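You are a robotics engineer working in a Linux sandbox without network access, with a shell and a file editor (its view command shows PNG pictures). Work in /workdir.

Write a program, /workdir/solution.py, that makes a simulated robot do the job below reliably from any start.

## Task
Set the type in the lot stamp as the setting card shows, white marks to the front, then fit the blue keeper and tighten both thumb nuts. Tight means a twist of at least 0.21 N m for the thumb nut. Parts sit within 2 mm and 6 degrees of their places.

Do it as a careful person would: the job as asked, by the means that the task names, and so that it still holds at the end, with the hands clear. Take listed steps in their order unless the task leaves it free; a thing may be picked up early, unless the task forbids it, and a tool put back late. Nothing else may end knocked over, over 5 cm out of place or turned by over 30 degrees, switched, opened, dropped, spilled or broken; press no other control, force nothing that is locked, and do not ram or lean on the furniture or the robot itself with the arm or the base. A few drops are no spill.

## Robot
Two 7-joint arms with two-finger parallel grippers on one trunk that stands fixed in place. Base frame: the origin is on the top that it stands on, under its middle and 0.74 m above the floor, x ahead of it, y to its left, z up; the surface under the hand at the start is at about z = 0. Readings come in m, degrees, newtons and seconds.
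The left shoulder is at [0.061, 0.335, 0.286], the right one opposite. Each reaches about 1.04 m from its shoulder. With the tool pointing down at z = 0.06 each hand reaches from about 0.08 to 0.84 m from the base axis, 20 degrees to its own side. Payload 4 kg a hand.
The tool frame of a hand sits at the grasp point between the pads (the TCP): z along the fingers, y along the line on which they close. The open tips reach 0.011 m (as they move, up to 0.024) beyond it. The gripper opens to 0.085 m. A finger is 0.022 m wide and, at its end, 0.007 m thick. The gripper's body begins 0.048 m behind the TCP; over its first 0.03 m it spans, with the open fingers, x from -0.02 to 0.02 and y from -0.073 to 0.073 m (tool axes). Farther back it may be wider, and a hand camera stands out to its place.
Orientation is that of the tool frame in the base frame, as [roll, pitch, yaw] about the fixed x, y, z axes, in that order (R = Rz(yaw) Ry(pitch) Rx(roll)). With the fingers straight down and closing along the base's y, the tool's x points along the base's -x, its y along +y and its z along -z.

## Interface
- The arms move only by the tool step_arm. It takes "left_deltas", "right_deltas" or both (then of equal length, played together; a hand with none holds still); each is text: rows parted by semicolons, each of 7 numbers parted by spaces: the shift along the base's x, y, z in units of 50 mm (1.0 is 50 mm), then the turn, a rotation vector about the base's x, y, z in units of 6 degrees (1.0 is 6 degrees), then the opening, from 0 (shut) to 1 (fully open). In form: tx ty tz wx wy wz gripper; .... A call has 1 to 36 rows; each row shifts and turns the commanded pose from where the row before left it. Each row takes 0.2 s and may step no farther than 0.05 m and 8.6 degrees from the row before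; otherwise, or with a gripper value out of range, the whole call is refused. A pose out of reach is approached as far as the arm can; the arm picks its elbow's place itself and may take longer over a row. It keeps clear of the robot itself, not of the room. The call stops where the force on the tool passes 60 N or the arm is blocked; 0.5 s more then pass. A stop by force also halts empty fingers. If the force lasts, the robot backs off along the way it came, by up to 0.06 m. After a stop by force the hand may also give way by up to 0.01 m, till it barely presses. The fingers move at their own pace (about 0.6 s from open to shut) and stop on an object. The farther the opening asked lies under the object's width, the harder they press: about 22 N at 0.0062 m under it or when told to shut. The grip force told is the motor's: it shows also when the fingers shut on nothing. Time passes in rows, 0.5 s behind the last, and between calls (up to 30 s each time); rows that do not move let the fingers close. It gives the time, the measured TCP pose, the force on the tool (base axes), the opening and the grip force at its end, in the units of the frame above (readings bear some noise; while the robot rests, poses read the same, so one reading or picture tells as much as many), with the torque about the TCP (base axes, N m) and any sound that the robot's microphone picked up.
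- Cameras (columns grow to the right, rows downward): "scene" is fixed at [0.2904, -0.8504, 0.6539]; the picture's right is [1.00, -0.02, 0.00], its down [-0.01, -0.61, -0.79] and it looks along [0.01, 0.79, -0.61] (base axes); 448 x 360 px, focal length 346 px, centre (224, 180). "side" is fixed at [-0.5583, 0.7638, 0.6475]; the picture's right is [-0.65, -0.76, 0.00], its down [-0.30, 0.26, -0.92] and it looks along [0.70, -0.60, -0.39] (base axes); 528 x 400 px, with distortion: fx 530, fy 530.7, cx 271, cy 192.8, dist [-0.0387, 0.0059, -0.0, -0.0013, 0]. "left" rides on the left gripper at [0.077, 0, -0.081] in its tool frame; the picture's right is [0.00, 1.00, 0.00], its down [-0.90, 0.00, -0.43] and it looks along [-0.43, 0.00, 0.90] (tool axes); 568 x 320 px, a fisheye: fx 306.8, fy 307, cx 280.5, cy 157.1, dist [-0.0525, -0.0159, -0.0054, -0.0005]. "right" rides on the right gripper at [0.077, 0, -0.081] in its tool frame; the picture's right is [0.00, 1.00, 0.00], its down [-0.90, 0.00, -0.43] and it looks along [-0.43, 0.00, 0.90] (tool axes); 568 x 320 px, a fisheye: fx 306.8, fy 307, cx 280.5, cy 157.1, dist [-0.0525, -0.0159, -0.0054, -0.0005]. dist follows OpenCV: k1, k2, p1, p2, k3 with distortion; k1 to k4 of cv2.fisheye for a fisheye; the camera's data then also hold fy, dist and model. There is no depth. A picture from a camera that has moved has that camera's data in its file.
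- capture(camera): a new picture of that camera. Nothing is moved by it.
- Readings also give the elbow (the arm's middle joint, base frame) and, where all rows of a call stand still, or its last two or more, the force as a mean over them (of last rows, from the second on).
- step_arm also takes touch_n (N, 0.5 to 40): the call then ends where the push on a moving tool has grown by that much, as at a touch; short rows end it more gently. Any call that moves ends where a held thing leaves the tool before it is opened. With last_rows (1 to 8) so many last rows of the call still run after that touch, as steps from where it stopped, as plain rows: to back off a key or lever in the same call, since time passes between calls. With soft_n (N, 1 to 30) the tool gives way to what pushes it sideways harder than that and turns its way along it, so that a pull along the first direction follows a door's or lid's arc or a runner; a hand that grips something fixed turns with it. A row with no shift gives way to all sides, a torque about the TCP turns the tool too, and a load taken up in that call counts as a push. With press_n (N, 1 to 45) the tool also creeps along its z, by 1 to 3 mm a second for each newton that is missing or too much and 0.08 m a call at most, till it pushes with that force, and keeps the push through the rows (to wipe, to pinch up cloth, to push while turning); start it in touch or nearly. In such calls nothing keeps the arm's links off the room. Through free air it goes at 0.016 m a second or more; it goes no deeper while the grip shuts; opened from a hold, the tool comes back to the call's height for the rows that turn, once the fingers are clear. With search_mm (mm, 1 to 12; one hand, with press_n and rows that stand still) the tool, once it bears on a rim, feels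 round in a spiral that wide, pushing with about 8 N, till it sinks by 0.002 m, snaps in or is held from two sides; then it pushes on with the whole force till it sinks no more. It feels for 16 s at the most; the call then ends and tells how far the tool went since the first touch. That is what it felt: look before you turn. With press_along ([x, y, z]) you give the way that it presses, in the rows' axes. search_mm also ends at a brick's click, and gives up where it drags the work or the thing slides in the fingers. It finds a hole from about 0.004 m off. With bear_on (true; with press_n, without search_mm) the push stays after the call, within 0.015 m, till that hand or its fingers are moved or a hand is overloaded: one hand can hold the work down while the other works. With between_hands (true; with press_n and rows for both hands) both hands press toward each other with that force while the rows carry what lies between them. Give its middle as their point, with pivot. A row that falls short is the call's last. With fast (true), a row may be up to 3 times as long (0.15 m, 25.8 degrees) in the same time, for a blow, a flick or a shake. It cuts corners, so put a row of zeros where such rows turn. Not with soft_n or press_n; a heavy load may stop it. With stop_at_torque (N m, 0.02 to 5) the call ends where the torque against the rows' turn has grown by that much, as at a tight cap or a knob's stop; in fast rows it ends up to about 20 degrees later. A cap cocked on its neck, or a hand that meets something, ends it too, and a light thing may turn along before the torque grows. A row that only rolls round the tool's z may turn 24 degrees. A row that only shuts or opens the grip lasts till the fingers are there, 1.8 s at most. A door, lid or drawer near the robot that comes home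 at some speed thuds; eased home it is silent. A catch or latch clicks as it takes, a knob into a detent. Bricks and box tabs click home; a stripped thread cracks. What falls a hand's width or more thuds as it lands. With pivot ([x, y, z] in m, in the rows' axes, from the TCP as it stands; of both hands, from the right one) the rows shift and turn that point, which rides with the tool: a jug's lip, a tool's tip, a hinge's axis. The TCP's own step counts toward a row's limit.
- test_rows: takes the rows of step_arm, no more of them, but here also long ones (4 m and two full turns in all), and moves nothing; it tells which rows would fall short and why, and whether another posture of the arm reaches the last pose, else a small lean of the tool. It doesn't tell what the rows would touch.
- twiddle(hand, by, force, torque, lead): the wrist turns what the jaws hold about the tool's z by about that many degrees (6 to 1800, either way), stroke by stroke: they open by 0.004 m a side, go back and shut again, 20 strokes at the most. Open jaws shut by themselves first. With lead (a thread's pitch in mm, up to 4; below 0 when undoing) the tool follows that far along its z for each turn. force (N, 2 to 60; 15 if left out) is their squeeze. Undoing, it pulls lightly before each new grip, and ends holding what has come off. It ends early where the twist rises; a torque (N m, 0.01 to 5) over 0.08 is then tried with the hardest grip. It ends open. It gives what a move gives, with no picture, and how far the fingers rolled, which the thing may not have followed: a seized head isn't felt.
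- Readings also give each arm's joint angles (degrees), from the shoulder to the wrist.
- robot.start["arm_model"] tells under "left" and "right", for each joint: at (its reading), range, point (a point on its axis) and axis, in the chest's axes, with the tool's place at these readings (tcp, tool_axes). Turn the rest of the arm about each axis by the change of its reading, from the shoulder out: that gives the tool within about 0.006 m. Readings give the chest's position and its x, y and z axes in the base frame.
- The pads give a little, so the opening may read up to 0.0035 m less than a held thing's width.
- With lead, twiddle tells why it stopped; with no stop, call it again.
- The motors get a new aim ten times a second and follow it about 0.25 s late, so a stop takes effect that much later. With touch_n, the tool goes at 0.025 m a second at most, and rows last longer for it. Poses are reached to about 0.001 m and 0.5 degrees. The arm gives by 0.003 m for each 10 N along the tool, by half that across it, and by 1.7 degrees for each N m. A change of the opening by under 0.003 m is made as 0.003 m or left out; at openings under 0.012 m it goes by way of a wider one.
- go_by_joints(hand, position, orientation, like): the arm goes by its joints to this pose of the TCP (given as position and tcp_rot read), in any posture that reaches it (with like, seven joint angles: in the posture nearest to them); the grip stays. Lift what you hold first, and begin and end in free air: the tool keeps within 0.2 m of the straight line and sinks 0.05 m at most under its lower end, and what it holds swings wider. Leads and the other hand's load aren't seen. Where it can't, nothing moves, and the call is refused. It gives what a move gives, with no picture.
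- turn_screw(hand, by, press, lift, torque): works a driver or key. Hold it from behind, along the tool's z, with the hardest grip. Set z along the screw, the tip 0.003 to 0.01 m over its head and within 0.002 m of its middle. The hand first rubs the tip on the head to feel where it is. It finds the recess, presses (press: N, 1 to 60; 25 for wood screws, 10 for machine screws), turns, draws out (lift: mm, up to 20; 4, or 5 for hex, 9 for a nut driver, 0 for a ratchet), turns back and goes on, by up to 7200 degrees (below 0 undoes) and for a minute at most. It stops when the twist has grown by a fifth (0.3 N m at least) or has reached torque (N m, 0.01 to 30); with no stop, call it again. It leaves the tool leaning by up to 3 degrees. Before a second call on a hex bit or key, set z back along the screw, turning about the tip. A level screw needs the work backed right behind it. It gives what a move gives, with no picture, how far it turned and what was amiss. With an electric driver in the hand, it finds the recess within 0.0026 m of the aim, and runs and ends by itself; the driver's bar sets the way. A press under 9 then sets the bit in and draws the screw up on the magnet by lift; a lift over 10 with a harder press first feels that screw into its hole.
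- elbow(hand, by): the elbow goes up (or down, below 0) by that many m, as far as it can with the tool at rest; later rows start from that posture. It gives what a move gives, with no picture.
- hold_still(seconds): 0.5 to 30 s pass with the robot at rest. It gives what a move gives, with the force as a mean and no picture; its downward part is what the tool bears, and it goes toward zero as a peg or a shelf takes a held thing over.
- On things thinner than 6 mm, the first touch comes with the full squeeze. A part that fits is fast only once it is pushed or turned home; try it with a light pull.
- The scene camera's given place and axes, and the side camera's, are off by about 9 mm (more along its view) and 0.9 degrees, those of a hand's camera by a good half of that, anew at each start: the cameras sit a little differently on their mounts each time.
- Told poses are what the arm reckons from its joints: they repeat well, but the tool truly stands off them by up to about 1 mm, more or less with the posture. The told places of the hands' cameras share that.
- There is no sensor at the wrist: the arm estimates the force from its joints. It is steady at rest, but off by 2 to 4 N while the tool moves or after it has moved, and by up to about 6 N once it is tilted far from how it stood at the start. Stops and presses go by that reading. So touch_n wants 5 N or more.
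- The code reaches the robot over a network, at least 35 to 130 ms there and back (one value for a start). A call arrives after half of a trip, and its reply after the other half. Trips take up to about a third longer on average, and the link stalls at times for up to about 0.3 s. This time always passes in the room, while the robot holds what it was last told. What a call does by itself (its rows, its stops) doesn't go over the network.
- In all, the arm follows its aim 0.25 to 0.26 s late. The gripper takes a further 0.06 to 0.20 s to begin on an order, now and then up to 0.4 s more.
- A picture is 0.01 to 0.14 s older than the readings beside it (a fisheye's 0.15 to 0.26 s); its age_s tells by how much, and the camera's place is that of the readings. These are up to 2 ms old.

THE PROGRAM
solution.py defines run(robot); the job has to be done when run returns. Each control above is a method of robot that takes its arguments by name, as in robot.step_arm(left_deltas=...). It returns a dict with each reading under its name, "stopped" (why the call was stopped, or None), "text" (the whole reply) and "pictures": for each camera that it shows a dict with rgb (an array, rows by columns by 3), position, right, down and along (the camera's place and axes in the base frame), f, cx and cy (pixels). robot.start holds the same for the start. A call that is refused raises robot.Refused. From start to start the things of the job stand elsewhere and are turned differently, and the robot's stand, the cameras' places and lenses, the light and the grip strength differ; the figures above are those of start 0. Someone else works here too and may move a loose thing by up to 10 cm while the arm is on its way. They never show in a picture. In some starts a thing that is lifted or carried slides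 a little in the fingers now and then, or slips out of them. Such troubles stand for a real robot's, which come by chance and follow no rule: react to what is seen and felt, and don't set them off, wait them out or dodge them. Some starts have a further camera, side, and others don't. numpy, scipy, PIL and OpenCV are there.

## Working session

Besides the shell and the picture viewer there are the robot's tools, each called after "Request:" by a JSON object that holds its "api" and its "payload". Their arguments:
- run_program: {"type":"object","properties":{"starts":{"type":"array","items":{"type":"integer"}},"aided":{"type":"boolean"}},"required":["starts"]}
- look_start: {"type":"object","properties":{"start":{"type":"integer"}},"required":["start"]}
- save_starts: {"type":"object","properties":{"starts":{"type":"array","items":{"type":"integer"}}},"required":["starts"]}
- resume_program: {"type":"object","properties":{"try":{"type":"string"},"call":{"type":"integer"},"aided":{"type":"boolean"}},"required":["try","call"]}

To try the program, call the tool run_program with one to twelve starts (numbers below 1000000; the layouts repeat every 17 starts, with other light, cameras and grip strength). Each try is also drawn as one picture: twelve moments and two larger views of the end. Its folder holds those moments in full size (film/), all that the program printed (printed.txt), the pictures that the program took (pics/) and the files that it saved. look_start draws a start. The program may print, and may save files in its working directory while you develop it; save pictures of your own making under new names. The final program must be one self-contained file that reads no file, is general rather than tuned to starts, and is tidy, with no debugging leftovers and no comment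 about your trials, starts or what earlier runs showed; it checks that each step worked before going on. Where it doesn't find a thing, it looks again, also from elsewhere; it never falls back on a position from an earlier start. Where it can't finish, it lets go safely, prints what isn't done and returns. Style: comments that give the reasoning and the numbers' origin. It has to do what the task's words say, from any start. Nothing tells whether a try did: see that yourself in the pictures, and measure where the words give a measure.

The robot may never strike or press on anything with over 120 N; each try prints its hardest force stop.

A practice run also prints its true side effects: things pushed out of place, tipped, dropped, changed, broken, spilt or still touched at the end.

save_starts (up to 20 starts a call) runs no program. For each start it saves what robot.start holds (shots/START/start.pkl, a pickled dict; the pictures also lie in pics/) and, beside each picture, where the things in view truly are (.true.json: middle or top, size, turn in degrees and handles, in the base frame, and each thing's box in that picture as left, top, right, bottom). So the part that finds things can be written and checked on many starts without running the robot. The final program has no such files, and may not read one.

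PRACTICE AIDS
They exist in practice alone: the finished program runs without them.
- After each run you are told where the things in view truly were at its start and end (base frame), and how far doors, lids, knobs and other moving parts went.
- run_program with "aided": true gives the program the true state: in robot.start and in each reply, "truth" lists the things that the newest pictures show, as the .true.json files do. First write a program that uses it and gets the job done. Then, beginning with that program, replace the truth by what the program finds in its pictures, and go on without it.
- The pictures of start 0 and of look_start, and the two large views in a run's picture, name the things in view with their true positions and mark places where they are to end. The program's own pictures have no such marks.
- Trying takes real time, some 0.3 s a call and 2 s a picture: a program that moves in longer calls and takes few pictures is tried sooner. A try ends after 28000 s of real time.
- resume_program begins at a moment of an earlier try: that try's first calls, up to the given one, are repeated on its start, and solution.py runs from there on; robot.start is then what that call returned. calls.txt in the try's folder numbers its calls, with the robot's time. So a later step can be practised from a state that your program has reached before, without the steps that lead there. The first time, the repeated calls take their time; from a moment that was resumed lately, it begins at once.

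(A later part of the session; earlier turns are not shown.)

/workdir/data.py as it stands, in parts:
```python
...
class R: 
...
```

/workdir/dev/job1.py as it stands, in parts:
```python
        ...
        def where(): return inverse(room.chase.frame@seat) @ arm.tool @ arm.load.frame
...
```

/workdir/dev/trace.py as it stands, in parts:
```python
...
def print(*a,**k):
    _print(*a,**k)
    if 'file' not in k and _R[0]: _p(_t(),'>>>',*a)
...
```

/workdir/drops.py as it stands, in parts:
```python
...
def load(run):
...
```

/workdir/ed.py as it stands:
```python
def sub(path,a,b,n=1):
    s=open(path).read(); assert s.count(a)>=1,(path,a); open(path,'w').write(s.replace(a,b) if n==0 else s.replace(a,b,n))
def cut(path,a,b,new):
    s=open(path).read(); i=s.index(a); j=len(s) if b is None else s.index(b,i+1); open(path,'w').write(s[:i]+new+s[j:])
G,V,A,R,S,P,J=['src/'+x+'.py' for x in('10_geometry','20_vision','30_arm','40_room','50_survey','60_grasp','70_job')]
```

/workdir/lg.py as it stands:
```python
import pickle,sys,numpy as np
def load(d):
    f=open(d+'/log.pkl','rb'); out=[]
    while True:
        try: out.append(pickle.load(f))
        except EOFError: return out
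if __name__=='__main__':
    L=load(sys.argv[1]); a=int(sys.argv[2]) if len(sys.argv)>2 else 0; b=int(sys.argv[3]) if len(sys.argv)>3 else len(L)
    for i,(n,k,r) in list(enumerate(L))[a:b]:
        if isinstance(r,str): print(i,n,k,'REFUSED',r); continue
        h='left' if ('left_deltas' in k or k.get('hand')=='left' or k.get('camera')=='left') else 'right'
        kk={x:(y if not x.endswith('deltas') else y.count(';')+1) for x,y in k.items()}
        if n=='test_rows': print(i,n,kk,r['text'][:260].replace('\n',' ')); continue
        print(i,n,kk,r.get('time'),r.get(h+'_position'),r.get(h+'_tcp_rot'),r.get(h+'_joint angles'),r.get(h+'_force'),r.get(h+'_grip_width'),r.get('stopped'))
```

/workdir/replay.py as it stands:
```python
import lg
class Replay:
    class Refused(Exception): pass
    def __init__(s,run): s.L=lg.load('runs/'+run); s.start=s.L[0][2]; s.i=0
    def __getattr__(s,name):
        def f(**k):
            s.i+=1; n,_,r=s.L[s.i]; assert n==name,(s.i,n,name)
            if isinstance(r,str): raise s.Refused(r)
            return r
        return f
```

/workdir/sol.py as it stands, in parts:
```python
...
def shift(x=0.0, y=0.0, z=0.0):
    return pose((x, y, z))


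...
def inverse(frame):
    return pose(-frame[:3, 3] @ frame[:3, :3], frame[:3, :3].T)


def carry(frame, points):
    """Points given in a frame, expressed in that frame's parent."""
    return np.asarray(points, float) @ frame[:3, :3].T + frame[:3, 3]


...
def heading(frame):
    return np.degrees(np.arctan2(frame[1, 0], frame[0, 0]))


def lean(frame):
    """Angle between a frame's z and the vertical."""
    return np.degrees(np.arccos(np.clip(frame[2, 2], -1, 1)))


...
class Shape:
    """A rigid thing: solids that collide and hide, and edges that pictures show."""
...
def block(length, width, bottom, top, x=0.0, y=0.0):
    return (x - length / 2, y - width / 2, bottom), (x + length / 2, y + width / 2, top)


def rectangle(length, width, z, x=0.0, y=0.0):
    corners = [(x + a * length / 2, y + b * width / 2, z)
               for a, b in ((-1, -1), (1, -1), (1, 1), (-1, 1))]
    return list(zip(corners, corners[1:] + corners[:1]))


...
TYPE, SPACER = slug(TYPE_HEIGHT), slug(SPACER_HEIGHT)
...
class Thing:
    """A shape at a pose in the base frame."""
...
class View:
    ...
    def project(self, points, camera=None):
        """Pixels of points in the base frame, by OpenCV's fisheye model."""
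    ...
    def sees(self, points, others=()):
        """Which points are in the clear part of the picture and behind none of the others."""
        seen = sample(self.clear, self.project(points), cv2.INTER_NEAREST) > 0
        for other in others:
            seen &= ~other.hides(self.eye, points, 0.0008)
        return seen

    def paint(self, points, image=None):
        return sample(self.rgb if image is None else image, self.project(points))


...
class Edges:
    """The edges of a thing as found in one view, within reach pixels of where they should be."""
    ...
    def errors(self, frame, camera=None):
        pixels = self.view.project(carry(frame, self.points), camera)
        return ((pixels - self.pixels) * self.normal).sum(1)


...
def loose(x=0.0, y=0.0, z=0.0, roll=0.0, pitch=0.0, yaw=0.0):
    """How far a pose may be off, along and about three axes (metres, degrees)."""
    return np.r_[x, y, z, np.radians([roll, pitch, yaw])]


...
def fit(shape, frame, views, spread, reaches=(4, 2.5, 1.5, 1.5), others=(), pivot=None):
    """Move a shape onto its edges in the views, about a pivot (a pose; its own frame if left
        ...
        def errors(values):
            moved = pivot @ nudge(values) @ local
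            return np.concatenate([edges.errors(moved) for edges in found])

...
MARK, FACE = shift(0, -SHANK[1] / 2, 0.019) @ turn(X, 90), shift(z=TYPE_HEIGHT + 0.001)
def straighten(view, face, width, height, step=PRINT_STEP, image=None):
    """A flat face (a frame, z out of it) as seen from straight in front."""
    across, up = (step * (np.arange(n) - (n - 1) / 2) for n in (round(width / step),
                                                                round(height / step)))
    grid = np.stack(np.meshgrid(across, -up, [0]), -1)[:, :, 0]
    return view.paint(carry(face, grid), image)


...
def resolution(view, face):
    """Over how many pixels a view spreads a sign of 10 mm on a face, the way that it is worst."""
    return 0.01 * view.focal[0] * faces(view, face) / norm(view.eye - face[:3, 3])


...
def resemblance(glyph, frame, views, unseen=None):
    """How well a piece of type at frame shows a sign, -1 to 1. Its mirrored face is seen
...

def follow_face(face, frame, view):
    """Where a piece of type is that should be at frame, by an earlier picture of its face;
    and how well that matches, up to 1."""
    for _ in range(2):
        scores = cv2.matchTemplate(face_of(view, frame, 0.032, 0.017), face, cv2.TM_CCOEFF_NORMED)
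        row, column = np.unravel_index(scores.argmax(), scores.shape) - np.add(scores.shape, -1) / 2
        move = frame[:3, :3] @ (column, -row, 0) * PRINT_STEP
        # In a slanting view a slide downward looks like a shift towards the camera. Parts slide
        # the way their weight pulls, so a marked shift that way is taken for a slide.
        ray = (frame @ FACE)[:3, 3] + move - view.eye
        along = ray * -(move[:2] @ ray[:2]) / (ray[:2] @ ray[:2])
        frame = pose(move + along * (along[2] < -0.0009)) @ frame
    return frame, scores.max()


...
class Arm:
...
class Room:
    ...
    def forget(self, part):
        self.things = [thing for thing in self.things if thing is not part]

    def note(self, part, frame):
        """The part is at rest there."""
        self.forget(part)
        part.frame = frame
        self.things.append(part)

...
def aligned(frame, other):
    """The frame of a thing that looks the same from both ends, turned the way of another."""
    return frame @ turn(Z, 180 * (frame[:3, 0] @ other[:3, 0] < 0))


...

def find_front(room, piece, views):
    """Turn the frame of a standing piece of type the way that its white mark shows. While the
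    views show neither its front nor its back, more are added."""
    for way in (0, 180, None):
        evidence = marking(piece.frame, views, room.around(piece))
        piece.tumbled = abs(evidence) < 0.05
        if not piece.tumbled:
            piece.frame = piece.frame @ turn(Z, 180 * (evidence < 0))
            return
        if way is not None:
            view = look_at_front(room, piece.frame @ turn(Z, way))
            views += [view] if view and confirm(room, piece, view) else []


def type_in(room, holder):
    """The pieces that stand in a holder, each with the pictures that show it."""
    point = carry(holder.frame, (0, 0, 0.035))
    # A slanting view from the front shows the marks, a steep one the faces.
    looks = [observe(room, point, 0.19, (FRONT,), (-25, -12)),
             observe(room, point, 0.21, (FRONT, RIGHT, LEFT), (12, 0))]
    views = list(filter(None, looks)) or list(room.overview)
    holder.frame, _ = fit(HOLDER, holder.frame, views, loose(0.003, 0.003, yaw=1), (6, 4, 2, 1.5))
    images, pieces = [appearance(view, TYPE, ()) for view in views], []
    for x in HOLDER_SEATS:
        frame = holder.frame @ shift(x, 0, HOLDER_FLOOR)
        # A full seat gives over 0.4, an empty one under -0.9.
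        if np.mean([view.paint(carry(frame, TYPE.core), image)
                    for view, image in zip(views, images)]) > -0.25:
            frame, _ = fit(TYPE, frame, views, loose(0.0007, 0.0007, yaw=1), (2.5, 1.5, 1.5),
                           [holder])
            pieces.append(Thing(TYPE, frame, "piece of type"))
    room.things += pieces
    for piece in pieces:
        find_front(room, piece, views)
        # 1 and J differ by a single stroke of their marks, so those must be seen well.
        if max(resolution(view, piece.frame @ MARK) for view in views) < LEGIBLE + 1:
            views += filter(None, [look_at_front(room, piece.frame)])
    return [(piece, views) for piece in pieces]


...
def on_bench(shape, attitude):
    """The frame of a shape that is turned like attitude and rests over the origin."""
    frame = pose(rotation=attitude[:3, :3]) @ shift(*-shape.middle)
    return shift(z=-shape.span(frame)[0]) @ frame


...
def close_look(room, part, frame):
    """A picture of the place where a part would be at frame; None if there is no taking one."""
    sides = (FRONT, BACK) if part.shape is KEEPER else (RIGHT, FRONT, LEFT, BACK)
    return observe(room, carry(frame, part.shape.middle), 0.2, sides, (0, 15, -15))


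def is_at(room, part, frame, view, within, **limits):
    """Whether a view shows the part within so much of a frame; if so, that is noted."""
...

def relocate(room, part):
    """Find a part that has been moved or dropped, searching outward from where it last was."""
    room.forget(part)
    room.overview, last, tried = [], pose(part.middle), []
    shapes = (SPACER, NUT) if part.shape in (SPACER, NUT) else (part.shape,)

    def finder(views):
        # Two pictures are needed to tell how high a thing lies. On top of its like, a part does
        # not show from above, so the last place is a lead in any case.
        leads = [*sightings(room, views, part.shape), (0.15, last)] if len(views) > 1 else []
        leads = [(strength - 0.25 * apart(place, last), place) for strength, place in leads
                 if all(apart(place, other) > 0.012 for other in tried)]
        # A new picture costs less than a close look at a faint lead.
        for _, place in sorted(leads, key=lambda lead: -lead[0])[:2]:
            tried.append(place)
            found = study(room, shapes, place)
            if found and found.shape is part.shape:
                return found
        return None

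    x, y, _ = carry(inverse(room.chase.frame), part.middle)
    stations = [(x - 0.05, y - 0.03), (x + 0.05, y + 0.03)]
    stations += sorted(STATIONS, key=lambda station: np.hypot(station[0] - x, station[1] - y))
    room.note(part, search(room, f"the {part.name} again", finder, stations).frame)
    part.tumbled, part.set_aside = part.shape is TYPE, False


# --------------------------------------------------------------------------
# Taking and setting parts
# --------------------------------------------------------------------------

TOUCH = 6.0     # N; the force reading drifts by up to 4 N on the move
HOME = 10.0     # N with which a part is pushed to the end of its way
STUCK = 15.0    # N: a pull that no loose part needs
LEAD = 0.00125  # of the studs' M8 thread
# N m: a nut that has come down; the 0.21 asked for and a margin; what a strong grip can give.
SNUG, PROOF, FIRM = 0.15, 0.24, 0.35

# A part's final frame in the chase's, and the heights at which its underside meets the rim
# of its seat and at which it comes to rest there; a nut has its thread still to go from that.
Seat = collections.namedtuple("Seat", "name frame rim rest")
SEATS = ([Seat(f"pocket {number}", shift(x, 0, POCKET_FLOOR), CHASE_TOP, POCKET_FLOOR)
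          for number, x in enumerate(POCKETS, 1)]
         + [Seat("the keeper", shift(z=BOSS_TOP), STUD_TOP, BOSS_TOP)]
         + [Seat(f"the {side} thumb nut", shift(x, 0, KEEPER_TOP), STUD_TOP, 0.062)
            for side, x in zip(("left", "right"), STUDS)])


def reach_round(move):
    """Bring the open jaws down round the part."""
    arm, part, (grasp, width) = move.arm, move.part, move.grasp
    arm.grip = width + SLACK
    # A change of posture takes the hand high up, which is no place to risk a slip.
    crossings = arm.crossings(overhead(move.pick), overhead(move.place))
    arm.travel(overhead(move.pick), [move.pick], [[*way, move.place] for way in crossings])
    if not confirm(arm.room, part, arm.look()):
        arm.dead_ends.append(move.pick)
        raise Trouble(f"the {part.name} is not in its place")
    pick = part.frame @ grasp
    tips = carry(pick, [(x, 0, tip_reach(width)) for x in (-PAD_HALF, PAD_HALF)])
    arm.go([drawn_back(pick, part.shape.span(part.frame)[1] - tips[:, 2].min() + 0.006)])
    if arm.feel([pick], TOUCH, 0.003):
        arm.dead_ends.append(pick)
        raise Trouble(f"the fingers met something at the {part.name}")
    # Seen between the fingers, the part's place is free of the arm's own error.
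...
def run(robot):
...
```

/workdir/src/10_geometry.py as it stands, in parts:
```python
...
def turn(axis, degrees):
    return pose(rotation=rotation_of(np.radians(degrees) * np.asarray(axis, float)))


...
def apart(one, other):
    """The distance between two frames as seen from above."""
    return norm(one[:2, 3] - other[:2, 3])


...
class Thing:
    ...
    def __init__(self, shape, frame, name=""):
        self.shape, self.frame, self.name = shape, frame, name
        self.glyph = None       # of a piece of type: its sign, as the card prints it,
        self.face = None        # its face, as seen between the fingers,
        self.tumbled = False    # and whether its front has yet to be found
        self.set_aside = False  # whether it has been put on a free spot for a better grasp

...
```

```bash
cd /workdir && export OMP_NUM_THREADS=1 OPENBLAS_NUM_THREADS=1 && cp -r src src_bak9 && cp sol.py sol96.py && cat > t64.py <<'E'
import sol96 as S, numpy as np, cv2, dill_stub if False else None
E
cat > t64.py <<'E'
import sol96 as S, numpy as np, cv2, time
from replay import Replay
calls=[]; R=[]
_r=S.recognise
def rec(sh,p,v,k):
    r=_r(sh,p,v,k)
    if sh[0] is S.TYPE: calls.append((sh,p,list(v),[S.Thing(t.shape,t.frame.copy(),t.name) for t in k],r,R[0].readings['time']))
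    if R[0].readings['time']>935: raise KeyboardInterrupt
    return r
S.recognise=rec
_R=S.Room
def Room(robot): R.append(_R(robot)); return R[0]
S.Room=Room
try: S.run(Replay('055_start96'))
except KeyboardInterrupt: pass
C=R[0].chase.frame
def c(F): F=S.inverse(C)@F; return '(%.1f %.1f %.1f|%.1f %.1f)'%(*(F[:3,3]*1000),S.heading(F),S.lean(F))
tiles=[]
for sh,p,v,k,r,t in calls:
    if t<700: continue
    k2=[x for x in k if not(x.shape is S.TYPE and abs((S.inverse(C)@x.frame)[0,3]+.342)<.01 and (S.inverse(C)@x.frame)[1,3]>0)]
    r2=_r(sh,p,v,k2); print(t,len(v),len(k),len(k2),c(r[0].frame),np.round(r[1:],2),'->',c(r2[0].frame),np.round(r2[1:],2))
    if len(v)==4:
      for w in v:
        im=cv2.resize(w.rgb.astype(np.uint8)[...,::-1].copy(),None,fx=3,fy=3,interpolation=cv2.INTER_CUBIC)
        for x in w.project(S.carry(r2[0].frame,S.TYPE.points)): cv2.circle(im,(int(x[0]*3+1),int(x[1]*3+1)),1,(255,0,255),-1)
        u=w.project(r2[0].middle)*3; tiles.append(cv2.getRectSubPix(im,(360,360),tuple(map(float,u))))
cv2.imwrite('m.png',np.vstack([np.hstack(tiles[i:i+4]) for i in range(0,len(tiles),4)]))
E
time python3 t64.py
```

```text
Trying again for pocket 6: the piece of type has slipped.
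Trying again for pocket 11: the piece of type has slipped out of the fingers.
Trying again for pocket 11: the piece of type has slipped out of the fingers.
764.3 2 6 5 (-333.2 32.8 3.2|-177.9 28.1) [0.48 0.37] -> (-346.1 30.0 23.0|135.9 90.0) [0.76 0.9 ]
783.4 3 6 5 (-334.3 30.1 2.8|177.6 31.6) [0.47 0.51] -> (-346.1 29.9 23.0|136.2 90.0) [0.76 0.86]
798.3 4 6 5 (-334.0 30.2 2.9|177.0 31.1) [0.48 0.44] -> (-346.1 29.9 23.0|136.2 90.0) [0.78 0.88]
821.8 2 4 3 (-388.9 46.8 23.0|123.8 90.0) [0.95 0.9 ] -> (-389.0 46.8 23.0|124.0 90.0) [0.95 0.9 ]
840.1 3 4 3 (-388.7 46.8 23.0|123.8 90.0) [0.92 0.92] -> (-388.8 46.8 23.0|124.0 90.0) [0.92 0.92]
904.2 2 6 5 (-332.9 31.3 43.9|2.0 146.7) [0.46 0.45] -> (-346.1 29.7 23.0|135.9 90.0) [0.84 0.84]
922.5 3 6 5 (-327.8 30.9 38.0|-5.5 180.0) [0.38 0.54] -> (-346.0 29.9 23.0|136.1 90.0) [0.83 0.85]
937.2 4 6 5 (-314.9 30.3 36.3|176.6 149.8) [0.45 0.48] -> (-345.8 29.9 23.0|136.6 90.0) [0.83 0.82]
real	2m47.249s
user	2m46.207s
sys	0m0.580s
```

View /workdir/m.png

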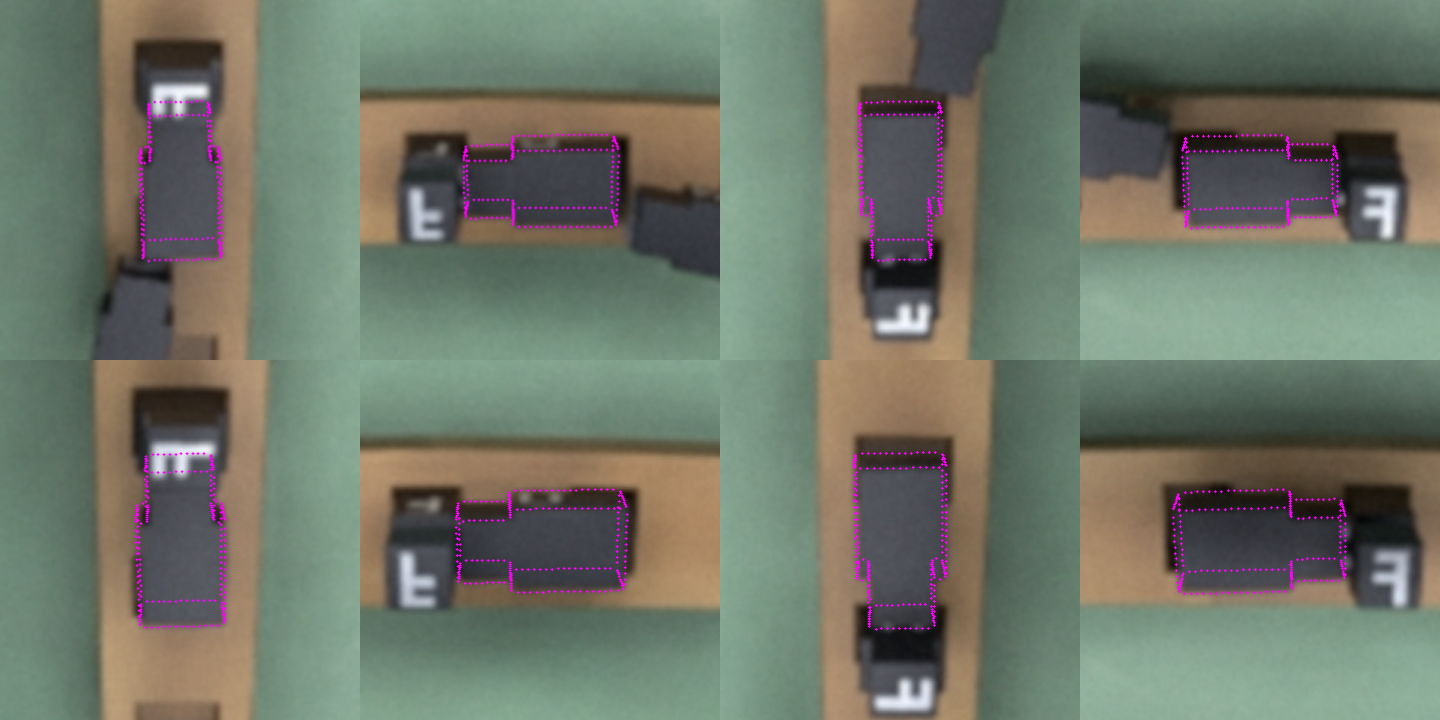

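```bash
cd /workdir && export OMP_NUM_THREADS=1 OPENBLAS_NUM_THREADS=1 && cat data.py && cat > t65.py <<'E'
import sol96 as S, numpy as np, cv2, time, itertools, sys
from replay import Replay
calls=[]; R=[]
_t=S.sight_load
def sl(arm,view):
    if arm.load.shape is S.TYPE and len(R[0].fitted)>=8: raise KeyboardInterrupt
    return _t(arm,view)
S.sight_load=sl
_l=S.Arm.look; V=[]
def look(s): v=_l(s); V.append(v); return v
S.Arm.look=look
_R=S.Room
def Room(robot): R.append(_R(robot)); return R[0]
S.Room=Room
try: S.run(Replay('053_start57'))
except KeyboardInterrupt: pass
room=R[0]; H=[t for t in room.things if t.shape is S.HOLDER]
res={}
for v in V[-24:]:
  for h in H:
    for x in S.HOLDER_SEATS:
        F=h.frame@S.shift(x); P=S.carry(F,(0,0,S.HOLDER_TOP))
        if S.norm(P-v.eye)>.22 or not v.sees(S.carry(F,[(a,b,S.HOLDER_TOP) for a in(-.012,.012) for b in(-.014,.014)])).all(): continue
        if v.paint(S.carry(F,[(0,0,.03),(0,0,.01)]),v.light).min()<-1.3: continue
        best=max(((S.fit(S.Shape([S.block(.03,.03,0,S.HOLDER_TOP)],lines=S.rectangle(a,b,S.HOLDER_TOP),spacing=.001),F,[v],S.loose(.002,.002,yaw=1),(4,2,1)),a,b) for a in np.arange(.014,.0201,.001) for b in np.arange(.020,.0261,.001)),key=lambda r:r[0][1])
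        sh=S.Shape([S.block(.03,.03,0,S.HOLDER_TOP)],lines=S.rectangle(best[1],best[2],S.HOLDER_TOP),spacing=.001)
        e=S.Edges(v,sh,best[0][0],2); p=e.points; out=[]
        for ax,size in((0,best[1]),(1,best[2])):
            m=np.abs(np.abs(p[:,ax])-size/2)<1e-6; m&=np.abs(np.abs(p[:,1-ax])-best[2-ax]/2)>.002
            d=np.zeros(3); d[ax]=1e-4; G=best[0][0]
            k=((v.project(S.carry(G,p+d))-v.project(S.carry(G,p)))*e.normal).sum(1)/1e-4
            pos=p[:,ax]-e.errors(G)/np.where(np.abs(k)>1,k,1)
            out.append(np.median(pos[m&(p[:,ax]>0)])-np.median(pos[m&(p[:,ax]<0)]))
        if best[0][1]>.8: print(round(x,3),round(S.norm(P-v.eye),2),round(best[0][1],2),np.round(np.array(out)*1000,1),np.round((S.inverse(F)@best[0][0])[:2,3]*1000,1))
E
time python3 t65.py 2>&1 | tail -30
```

```text
import lg,lay,numpy as np,cv2
from sol import *
class R: 
    class Refused(Exception): pass
def views(d):
    L=lg.load(d); r=R(); r.start=L[0][2]; room=Room(r); out=[]; arms={a.name:a for a in room.arms}; T={}
    for i,(n,k,rep) in enumerate(L):
        if n=='tag':
            if k['tag']: out[-1].tag=k['tag']
            continue
        if isinstance(rep,str): continue
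        if n=='capture':
            a=arms[k['camera']]; v=View(rep['pictures'][a.name],a,a.opening); v.tag='first'; v.truth=rep.get('truth'); v.call=i; out.append(v)
        elif n!='test_rows': room.readings.update(rep)
    return room,out
def montage(ims,out,cols,sc=1,flip=True):
    ims=[cv2.resize(np.ascontiguousarray(np.clip(i,0,255).astype(np.uint8)[::(-1 if flip else 1),::(-1 if flip else 1)]),None,fx=sc,fy=sc,interpolation=cv2.INTER_CUBIC) for i in ims]
    ims=[np.dstack([i]*3) if i.ndim==2 else i for i in ims]
    H=max(i.shape[0] for i in ims);W=max(i.shape[1] for i in ims); ims=[np.pad(i,((0,H-i.shape[0]),(0,W-i.shape[1]),(0,0))) for i in ims]
    while len(ims)%cols: ims.append(ims[0]*0)
    cv2.imwrite(out,np.vstack([np.hstack(ims[i:i+cols]) for i in range(0,len(ims),cols)])[...,::-1])
def draw(v,things,sc=3,col=(255,0,255),img=None):
    im=cv2.resize(v.rgb,None,fx=sc,fy=sc,interpolation=cv2.INTER_CUBIC) if img is None else img
    for t in things:
        P=carry(t.frame,t.shape.points); P=P[~t.hides(v.eye,P,-.0001)]
        for p in v.project(P): cv2.circle(im,tuple(int(x) for x in np.round((p+.5)*sc-.5)),1,col,-1)
    return im
def crop(v,im,P,half,sc=3):
    c=np.round((v.project(np.array(P,float))+.5)*sc).astype(int); h=half*sc; im=np.pad(im,((h,h),(h,h),(0,0))); c=np.clip(c,0,[568*sc,320*sc])
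    return im[c[1]:c[1]+2*h,c[0]:c[0]+2*h]
def calibrated(n,run='010',show=False):
    room,V=views(f'runs/{run}_start{n}'); T=lay.truths(n); C=lay.chase_of(T)
    a=[v for v in V if v.tag=='cal'][0].arm; W=[v for v in V if v.arm is a and v.tag in('cal','survey')]
    F,sup=calibrate(a,C,W); a.mount_doubt=.002
    if show: print(n,a.name,len(W),'sup %.2f'%sup,'chase',(inverse(C)@F)[:3,3].round(4)*1000,round(heading(inverse(C)@F),2),'mount',(a.mount_error[:3,3]*1000).round(1),np.degrees(difference(np.eye(4),a.mount_error)[1]).round(2))
    room.chase=Thing(CHASE,F); return room,V,T,F
def cal(run):
    """views of a full-job run with the cameras calibrated on the true chase"""
    room,V=views('runs/'+run); n=int(run.split('start')[1])%17; T=lay.truths(n); C=lay.chase_of(T); F=C
    for a in room.arms[::1 if n!=10 else -1]:
        P=carry(C,(0,0,.03)); W=[v for v in V if v.arm is a and v.opening>.08 and v.call<260 and v.sees(carry(C,[(x,0,.03) for x in(-.1,0,.1)])).sum()>=2 and norm(v.eye-P)<.48][:8]
        if len(W)>=3:
            F,sup=calibrate(a,C,W,[]); a.mount_doubt=.0012
            for v in V:
                if v.arm is a: v.clear=v.clear_pixels()
    room.chase=Thing(CHASE,F); return room,V,F
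def at(V,c): return min(V,key=lambda v:abs(v.call-c))
import functools
@functools.cache
def recal(run):
    """views of a full-job run, with the cameras calibrated as in the run"""
    room,V=views('runs/'+run); n=int(run.split('start')[1])%17; C=lay.chase_of(lay.truths(n)); F=None
    for l in open(f'runs/{run}/trace.txt'):
        if ' calibrate ' not in l: continue
        c,name,k=int(l.split('#')[1].split()[0]),l.split()[3],int(l.split('n=')[1].split()[0])
        a=[x for x in room.arms if x.name==name][0]; W=[v for v in V if v.arm is a and v.call<=c+1][-k:]
        G,sup=calibrate(a,C,W); a.mount_doubt=.0012; F=G if F is None else F
    for v in V: v.clear=v.clear_pixels()
    room.chase=Thing(CHASE,F); return room,V,F
-0.084 0.2 1.0 [14.1 19.5] [-1.  -1.2]
-0.084 0.13 1.0 [16.5 22.4] [-0.   0.1]
0.042 0.19 0.89 [18.3 22.9] [-0.2 -0.5]
0.042 0.16 1.0 [16.5 22.3] [ 0.7 -0.9]
0.084 0.19 0.85 [18.2 22.6] [-0.  -0.5]
0.0 0.16 0.96 [15.6 22.4] [ 0.5 -0.6]
0.042 0.17 1.0 [16.7 22.3] [ 0.7 -0.9]
0.042 0.22 0.99 [16.9 22.9] [ 0.8 -0.2]
0.042 0.16 0.87 [15.6 22.7] [ 0.5 -0.2]
-0.084 0.22 1.0 [16.1 22.8] [ 0.6 -0.3]
0.0 0.19 1.0 [16.4 21.2] [0.6 0.2]
-0.084 0.16 0.85 [15.6 22.7] [ 0.2 -0.3]
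0.0 0.11 0.88 [16.4 21.2] [0.8 0.1]
0.042 0.16 1.0 [16.6 22.2] [ 0.5 -1.2]
real	0m51.932s
user	0m51.138s
sys	0m0.457s
```

```bash
cd /workdir
sed -n 81,88p src/10_geometry.py; grep -A14 "pocket 6" runs/055_start96/trace.txt | head -30 | cut -c1-150
cat > e.py <<'E'
from ed import *
sub(G,'''        self.glyph = None       # of a piece of type: its sign, as the card prints it,
''','''        self.glyph = None       # of a piece of type: its sign, as the card prints it,
        self.home = None        # its frame in its holder's pocket,
''')
sub(V,'''def follow_face(face, frame, view):''','''def own_glyph(frame, views):
    """The sign of a piece of type that is not on the card, taken from its mirrored face."""
    view = max(views, key=lambda view: resolution(view, frame @ FACE))
    grey = straighten(view, frame @ FACE, 0.0095, 0.0117).mean(2)[:, ::-1]
    return np.maximum(grey - np.percentile(grey, 20), 0).astype(np.float32)


def follow_face(face, frame, view):''')
sub(S,'''            frame, _ = fit(TYPE, frame, views, loose(0.0007, 0.0007, yaw=1), (2.5, 1.5, 1.5),
                           [holder])
            pieces.append(Thing(TYPE, frame, "piece of type"))
''','''            found, _ = fit(TYPE, frame, views, loose(0.0007, 0.0007, yaw=1), (2.5, 1.5, 1.5),
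                           [holder])
            pieces.append(Thing(TYPE, found, "piece of type"))
            pieces[-1].home = frame
''')
sub(S,'''        find_front(room, piece, views)
        # 1 and J''','''        find_front(room, piece, views)
        piece.home, piece.glyph = aligned(piece.home, piece.frame), own_glyph(piece.frame, views)
        # 1 and J''')
sub(J,'''def relocate(room, part):
    """Find a part that has been moved or dropped, searching outward from where it last was."""
    room.forget(part)
    room.overview''','''def seek(room, part):
    """Find a part that has left its place, searching outward from there."""
    room.overview''')
sub(J,'''    part.tumbled, part.set_aside = part.shape is TYPE, False

''','''    part.tumbled, part.set_aside = part.shape is TYPE, False


def relocate(room, part):
    """Find a part that has been moved or dropped, and any type that it has knocked over."""
    room.forget(part)
    views, fallen = [], []
    for piece in room.loose_type():
        # What is dropped bounces up to 0.1 m.
        if apart(piece.frame, part.frame) < 0.12 and not any(
                is_at(room, piece, piece.frame, view, 0.004) for view in views):
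            views.append(close_look(room, piece, piece.frame))
            if views[-1] and not is_at(room, piece, piece.frame, views[-1], 0.004):
                room.forget(piece)
                fallen.append(piece)
    seek(room, part)
    for piece in fallen:
        try:
            seek(room, piece)
        except Trouble as trouble:
            # The job can go on till that piece is needed.
            print(f"A piece of type has left its place: {trouble}.")
            room.note(piece, on_bench(TYPE, turn(Y, 90)) @ piece.frame)


def identify(room, piece):
    """Find the front of a piece of type that stands again. Lying, all pieces look alike, so it
    may turn out to be another one that fell; the two then trade places."""
    views, rivals = [], [other for other in room.loose_type() if other.tumbled]
    find_front(room, piece, views)
    if not views:
        return
    score, other = max(((resemblance(other.glyph, piece.frame, views), other) for other in rivals),
                       key=lambda result: result[0])
    if score < 0.5:
        relocate(room, piece)
    elif other is not piece:
        piece.frame, other.frame = other.frame, piece.frame
        piece.tumbled, other.tumbled, piece.set_aside = True, piece.tumbled, False

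''')
sub(J,'''            room.note(piece, on_bench(TYPE, turn(Y, 90)) @ piece.frame)
''','''            room.note(piece, piece.frame)
            piece.lost = True
''')
E
echo
```

```text
def apart(one, other):
    """The distance between two frames as seen from above."""
    return norm(one[:2, 3] - other[:2, 3])


# Turns an upright frame into a tool that points down, its camera on the +x side.
DOWN = turn(X, 180)

 524.0 #289 next_move == pocket 6 piece of type left 0/0 
 528.4 #293 confirm True (-300.2 -79.1 8.0|0.2 0.0) sup 0.73 like 0.84
 533.4 #297 confirm True (-299.4 -79.4 8.0|0.8 0.0) sup 0.79 like 0.90
 536.2 #299 lift TROUBLE the piece of type has slipped
 536.2 #299 >>> Trying again for pocket 6: the piece of type has slipped.
 542.6 #304 free_hand 
 549.0 #308 locate_chase sup 0.94 0.94 0.94 0.94 (375.5, -129.6, -89.81)
 556.3 #312 confirm True (-301.0 -78.8 8.0|1.1 0.0) sup 0.72 like 0.82
 556.3 #312 recover 
 556.3 #312 next_move == pocket 6 piece of type left 0/0 
 559.3 #316 confirm True (-300.5 -79.0 8.0|1.2 0.0) sup 0.79 like 0.84
 564.2 #320 confirm True (-300.9 -78.8 8.0|-0.1 0.0) sup 0.78 like 0.91
 568.6 #323 lift hold (-3.5 -0.0 -39.0|-0.0 0.1 -0.0) w 20.2
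 574.4 #327 sight_load (-8.5 -0.0 86.6|0.1 0.0) hold (-2.7 0.3 -39.0|0.0 0.1 0.0) sup  like 0.91
 574.4 #327 sight_seat sup 0.54 0.76 0.76 0.58 chase (375.1, -129.6, -89.86)
 577.3 #330 sight_load (-9.4 -0.0 36.7|0.2 0.0) hold (-3.0 0.3 -39.0|0.0 0.1 0.0) sup  like 0.97
 577.3 #330 sight_seat sup 0.46 0.80 0.29 0.28 chase (375.3, -129.4, -89.9)
 580.5 #331 insert (-8.1 0.1 20.2|0.1 0.1) F [0.8, -2.0, 7.7]
 586.0 #336 confirm True (-8.1 -0.1 20.0|0.2 0.0) sup 0.67 like 0.86
 586.0 #336 next_move == pocket 7 piece of type left 0/0 
 590.1 #340 confirm True (-257.5 -79.6 8.0|1.1 0.0) sup 0.74 like 0.84
 595.0 #344 confirm True (-257.4 -79.7 8.0|1.4 0.0) sup 0.69 like 0.89
 599.4 #347 lift hold (-3.2 -0.0 -38.9|-0.0 0.1 -0.0) w 20.2
 604.8 #351 sight_load (8.0 -0.1 85.0|0.0 0.1) hold (-3.2 0.2 -40.8|0.0 0.1 -0.0) sup  like 0.95
```

```bash
cd /workdir && ls && wc -l src/*.py && cat e.py
```

```text
build.sh
cases.py
d1.txt
d2.txt
data.py
dev
drops.py
dry.py
dry2.py
dump.py
dump2.py
e.py
ed.py
fitchase.py
geo.py
gl
glyphs.pkl
he_left0.npy
kin.py
lay.py
lg.py
lg2.py
lg3.py
lib0.py
lint.py
m.png
m1.py
m2.png
m2.py
mkgl.py
mkset.py
mkset2.py
mock.py
pics
replay.py
runs
sets
sets2
shots
show.py
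sm.sh
sol.py
sol96.py
sol_keep.py
solution.py
src
src_bak1
src_bak2
src_bak3
src_bak4
src_bak5
src_bak6
src_bak7
src_bak8
src_bak9
start0
t1.py
t10.py
t11.py
t12.py
t13.py
t14.py
t15.py
t16.py
t17.py
t18.py
t19.py
t2.py
t20.py
t21.py
t22.py
t23.py
t24.py
t25.py
t26.py
t27.py
t28.py
t29.py
t3.py
t30.py
t31.py
t32.py
t33.py
t34.py
t35.py
t36.py
t37.py
t38.py
t39.py
t4.py
t40.py
t41.py
t42.py
t43.py
t44.py
t45.py
t46.py
t47.py
t48.py
t49.py
t5.py
t50.py
t51.py
t52.py
t53.py
t54.py
t55.py
t56.py
t57.py
t58.py
t59.py
t6.py
t60.py
t61.py
t62.py
t63.py
t64.py
t65.py
t7.py
t8.py
t9.py
tr.py
    16 src/00_head.py
   343 src/10_geometry.py
   567 src/20_vision.py
   387 src/30_arm.py
    87 src/40_room.py
   349 src/50_survey.py
   262 src/60_grasp.py
   497 src/70_job.py
  2508 total
from ed import *
sub(G,'''        self.glyph = None       # of a piece of type: its sign, as the card prints it,
''','''        self.glyph = None       # of a piece of type: its sign, as the card prints it,
        self.home = None        # its frame in its holder's pocket,
''')
sub(V,'''def follow_face(face, frame, view):''','''def own_glyph(frame, views):
    """The sign of a piece of type that is not on the card, taken from its mirrored face."""
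    view = max(views, key=lambda view: resolution(view, frame @ FACE))
    grey = straighten(view, frame @ FACE, 0.0095, 0.0117).mean(2)[:, ::-1]
    return np.maximum(grey - np.percentile(grey, 20), 0).astype(np.float32)


def follow_face(face, frame, view):''')
sub(S,'''            frame, _ = fit(TYPE, frame, views, loose(0.0007, 0.0007, yaw=1), (2.5, 1.5, 1.5),
                           [holder])
            pieces.append(Thing(TYPE, frame, "piece of type"))
''','''            found, _ = fit(TYPE, frame, views, loose(0.0007, 0.0007, yaw=1), (2.5, 1.5, 1.5),
                           [holder])
            pieces.append(Thing(TYPE, found, "piece of type"))
            pieces[-1].home = frame
''')
sub(S,'''        find_front(room, piece, views)
        # 1 and J''','''        find_front(room, piece, views)
        piece.home, piece.glyph = aligned(piece.home, piece.frame), own_glyph(piece.frame, views)
        # 1 and J''')
sub(J,'''def relocate(room, part):
    """Find a part that has been moved or dropped, searching outward from where it last was."""
    room.forget(part)
    room.overview''','''def seek(room, part):
    """Find a part that has left its place, searching outward from there."""
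    room.overview''')
sub(J,'''    part.tumbled, part.set_aside = part.shape is TYPE, False

''','''    part.tumbled, part.set_aside = part.shape is TYPE, False


def relocate(room, part):
    """Find a part that has been moved or dropped, and any type that it has knocked over."""
    room.forget(part)
    views, fallen = [], []
    for piece in room.loose_type():
        # What is dropped bounces up to 0.1 m.
        if apart(piece.frame, part.frame) < 0.12 and not any(
                is_at(room, piece, piece.frame, view, 0.004) for view in views):
            views.append(close_look(room, piece, piece.frame))
            if views[-1] and not is_at(room, piece, piece.frame, views[-1], 0.004):
                room.forget(piece)
                fallen.append(piece)
    seek(room, part)
    for piece in fallen:
        try:
            seek(room, piece)
        except Trouble as trouble:
            # The job can go on till that piece is needed.
            print(f"A piece of type has left its place: {trouble}.")
            room.note(piece, on_bench(TYPE, turn(Y, 90)) @ piece.frame)


def identify(room, piece):
    """Find the front of a piece of type that stands again. Lying, all pieces look alike, so it
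    may turn out to be another one that fell; the two then trade places."""
    views, rivals = [], [other for other in room.loose_type() if other.tumbled]
    find_front(room, piece, views)
    if not views:
        return
    score, other = max(((resemblance(other.glyph, piece.frame, views), other) for other in rivals),
                       key=lambda result: result[0])
    if score < 0.5:
        relocate(room, piece)
    elif other is not piece:
        piece.frame, other.frame = other.frame, piece.frame
        piece.tumbled, other.tumbled, piece.set_aside = True, piece.tumbled, False

''')
sub(J,'''            room.note(piece, on_bench(TYPE, turn(Y, 90)) @ piece.frame)
''','''            room.note(piece, piece.frame)
            piece.lost = True
''')
```

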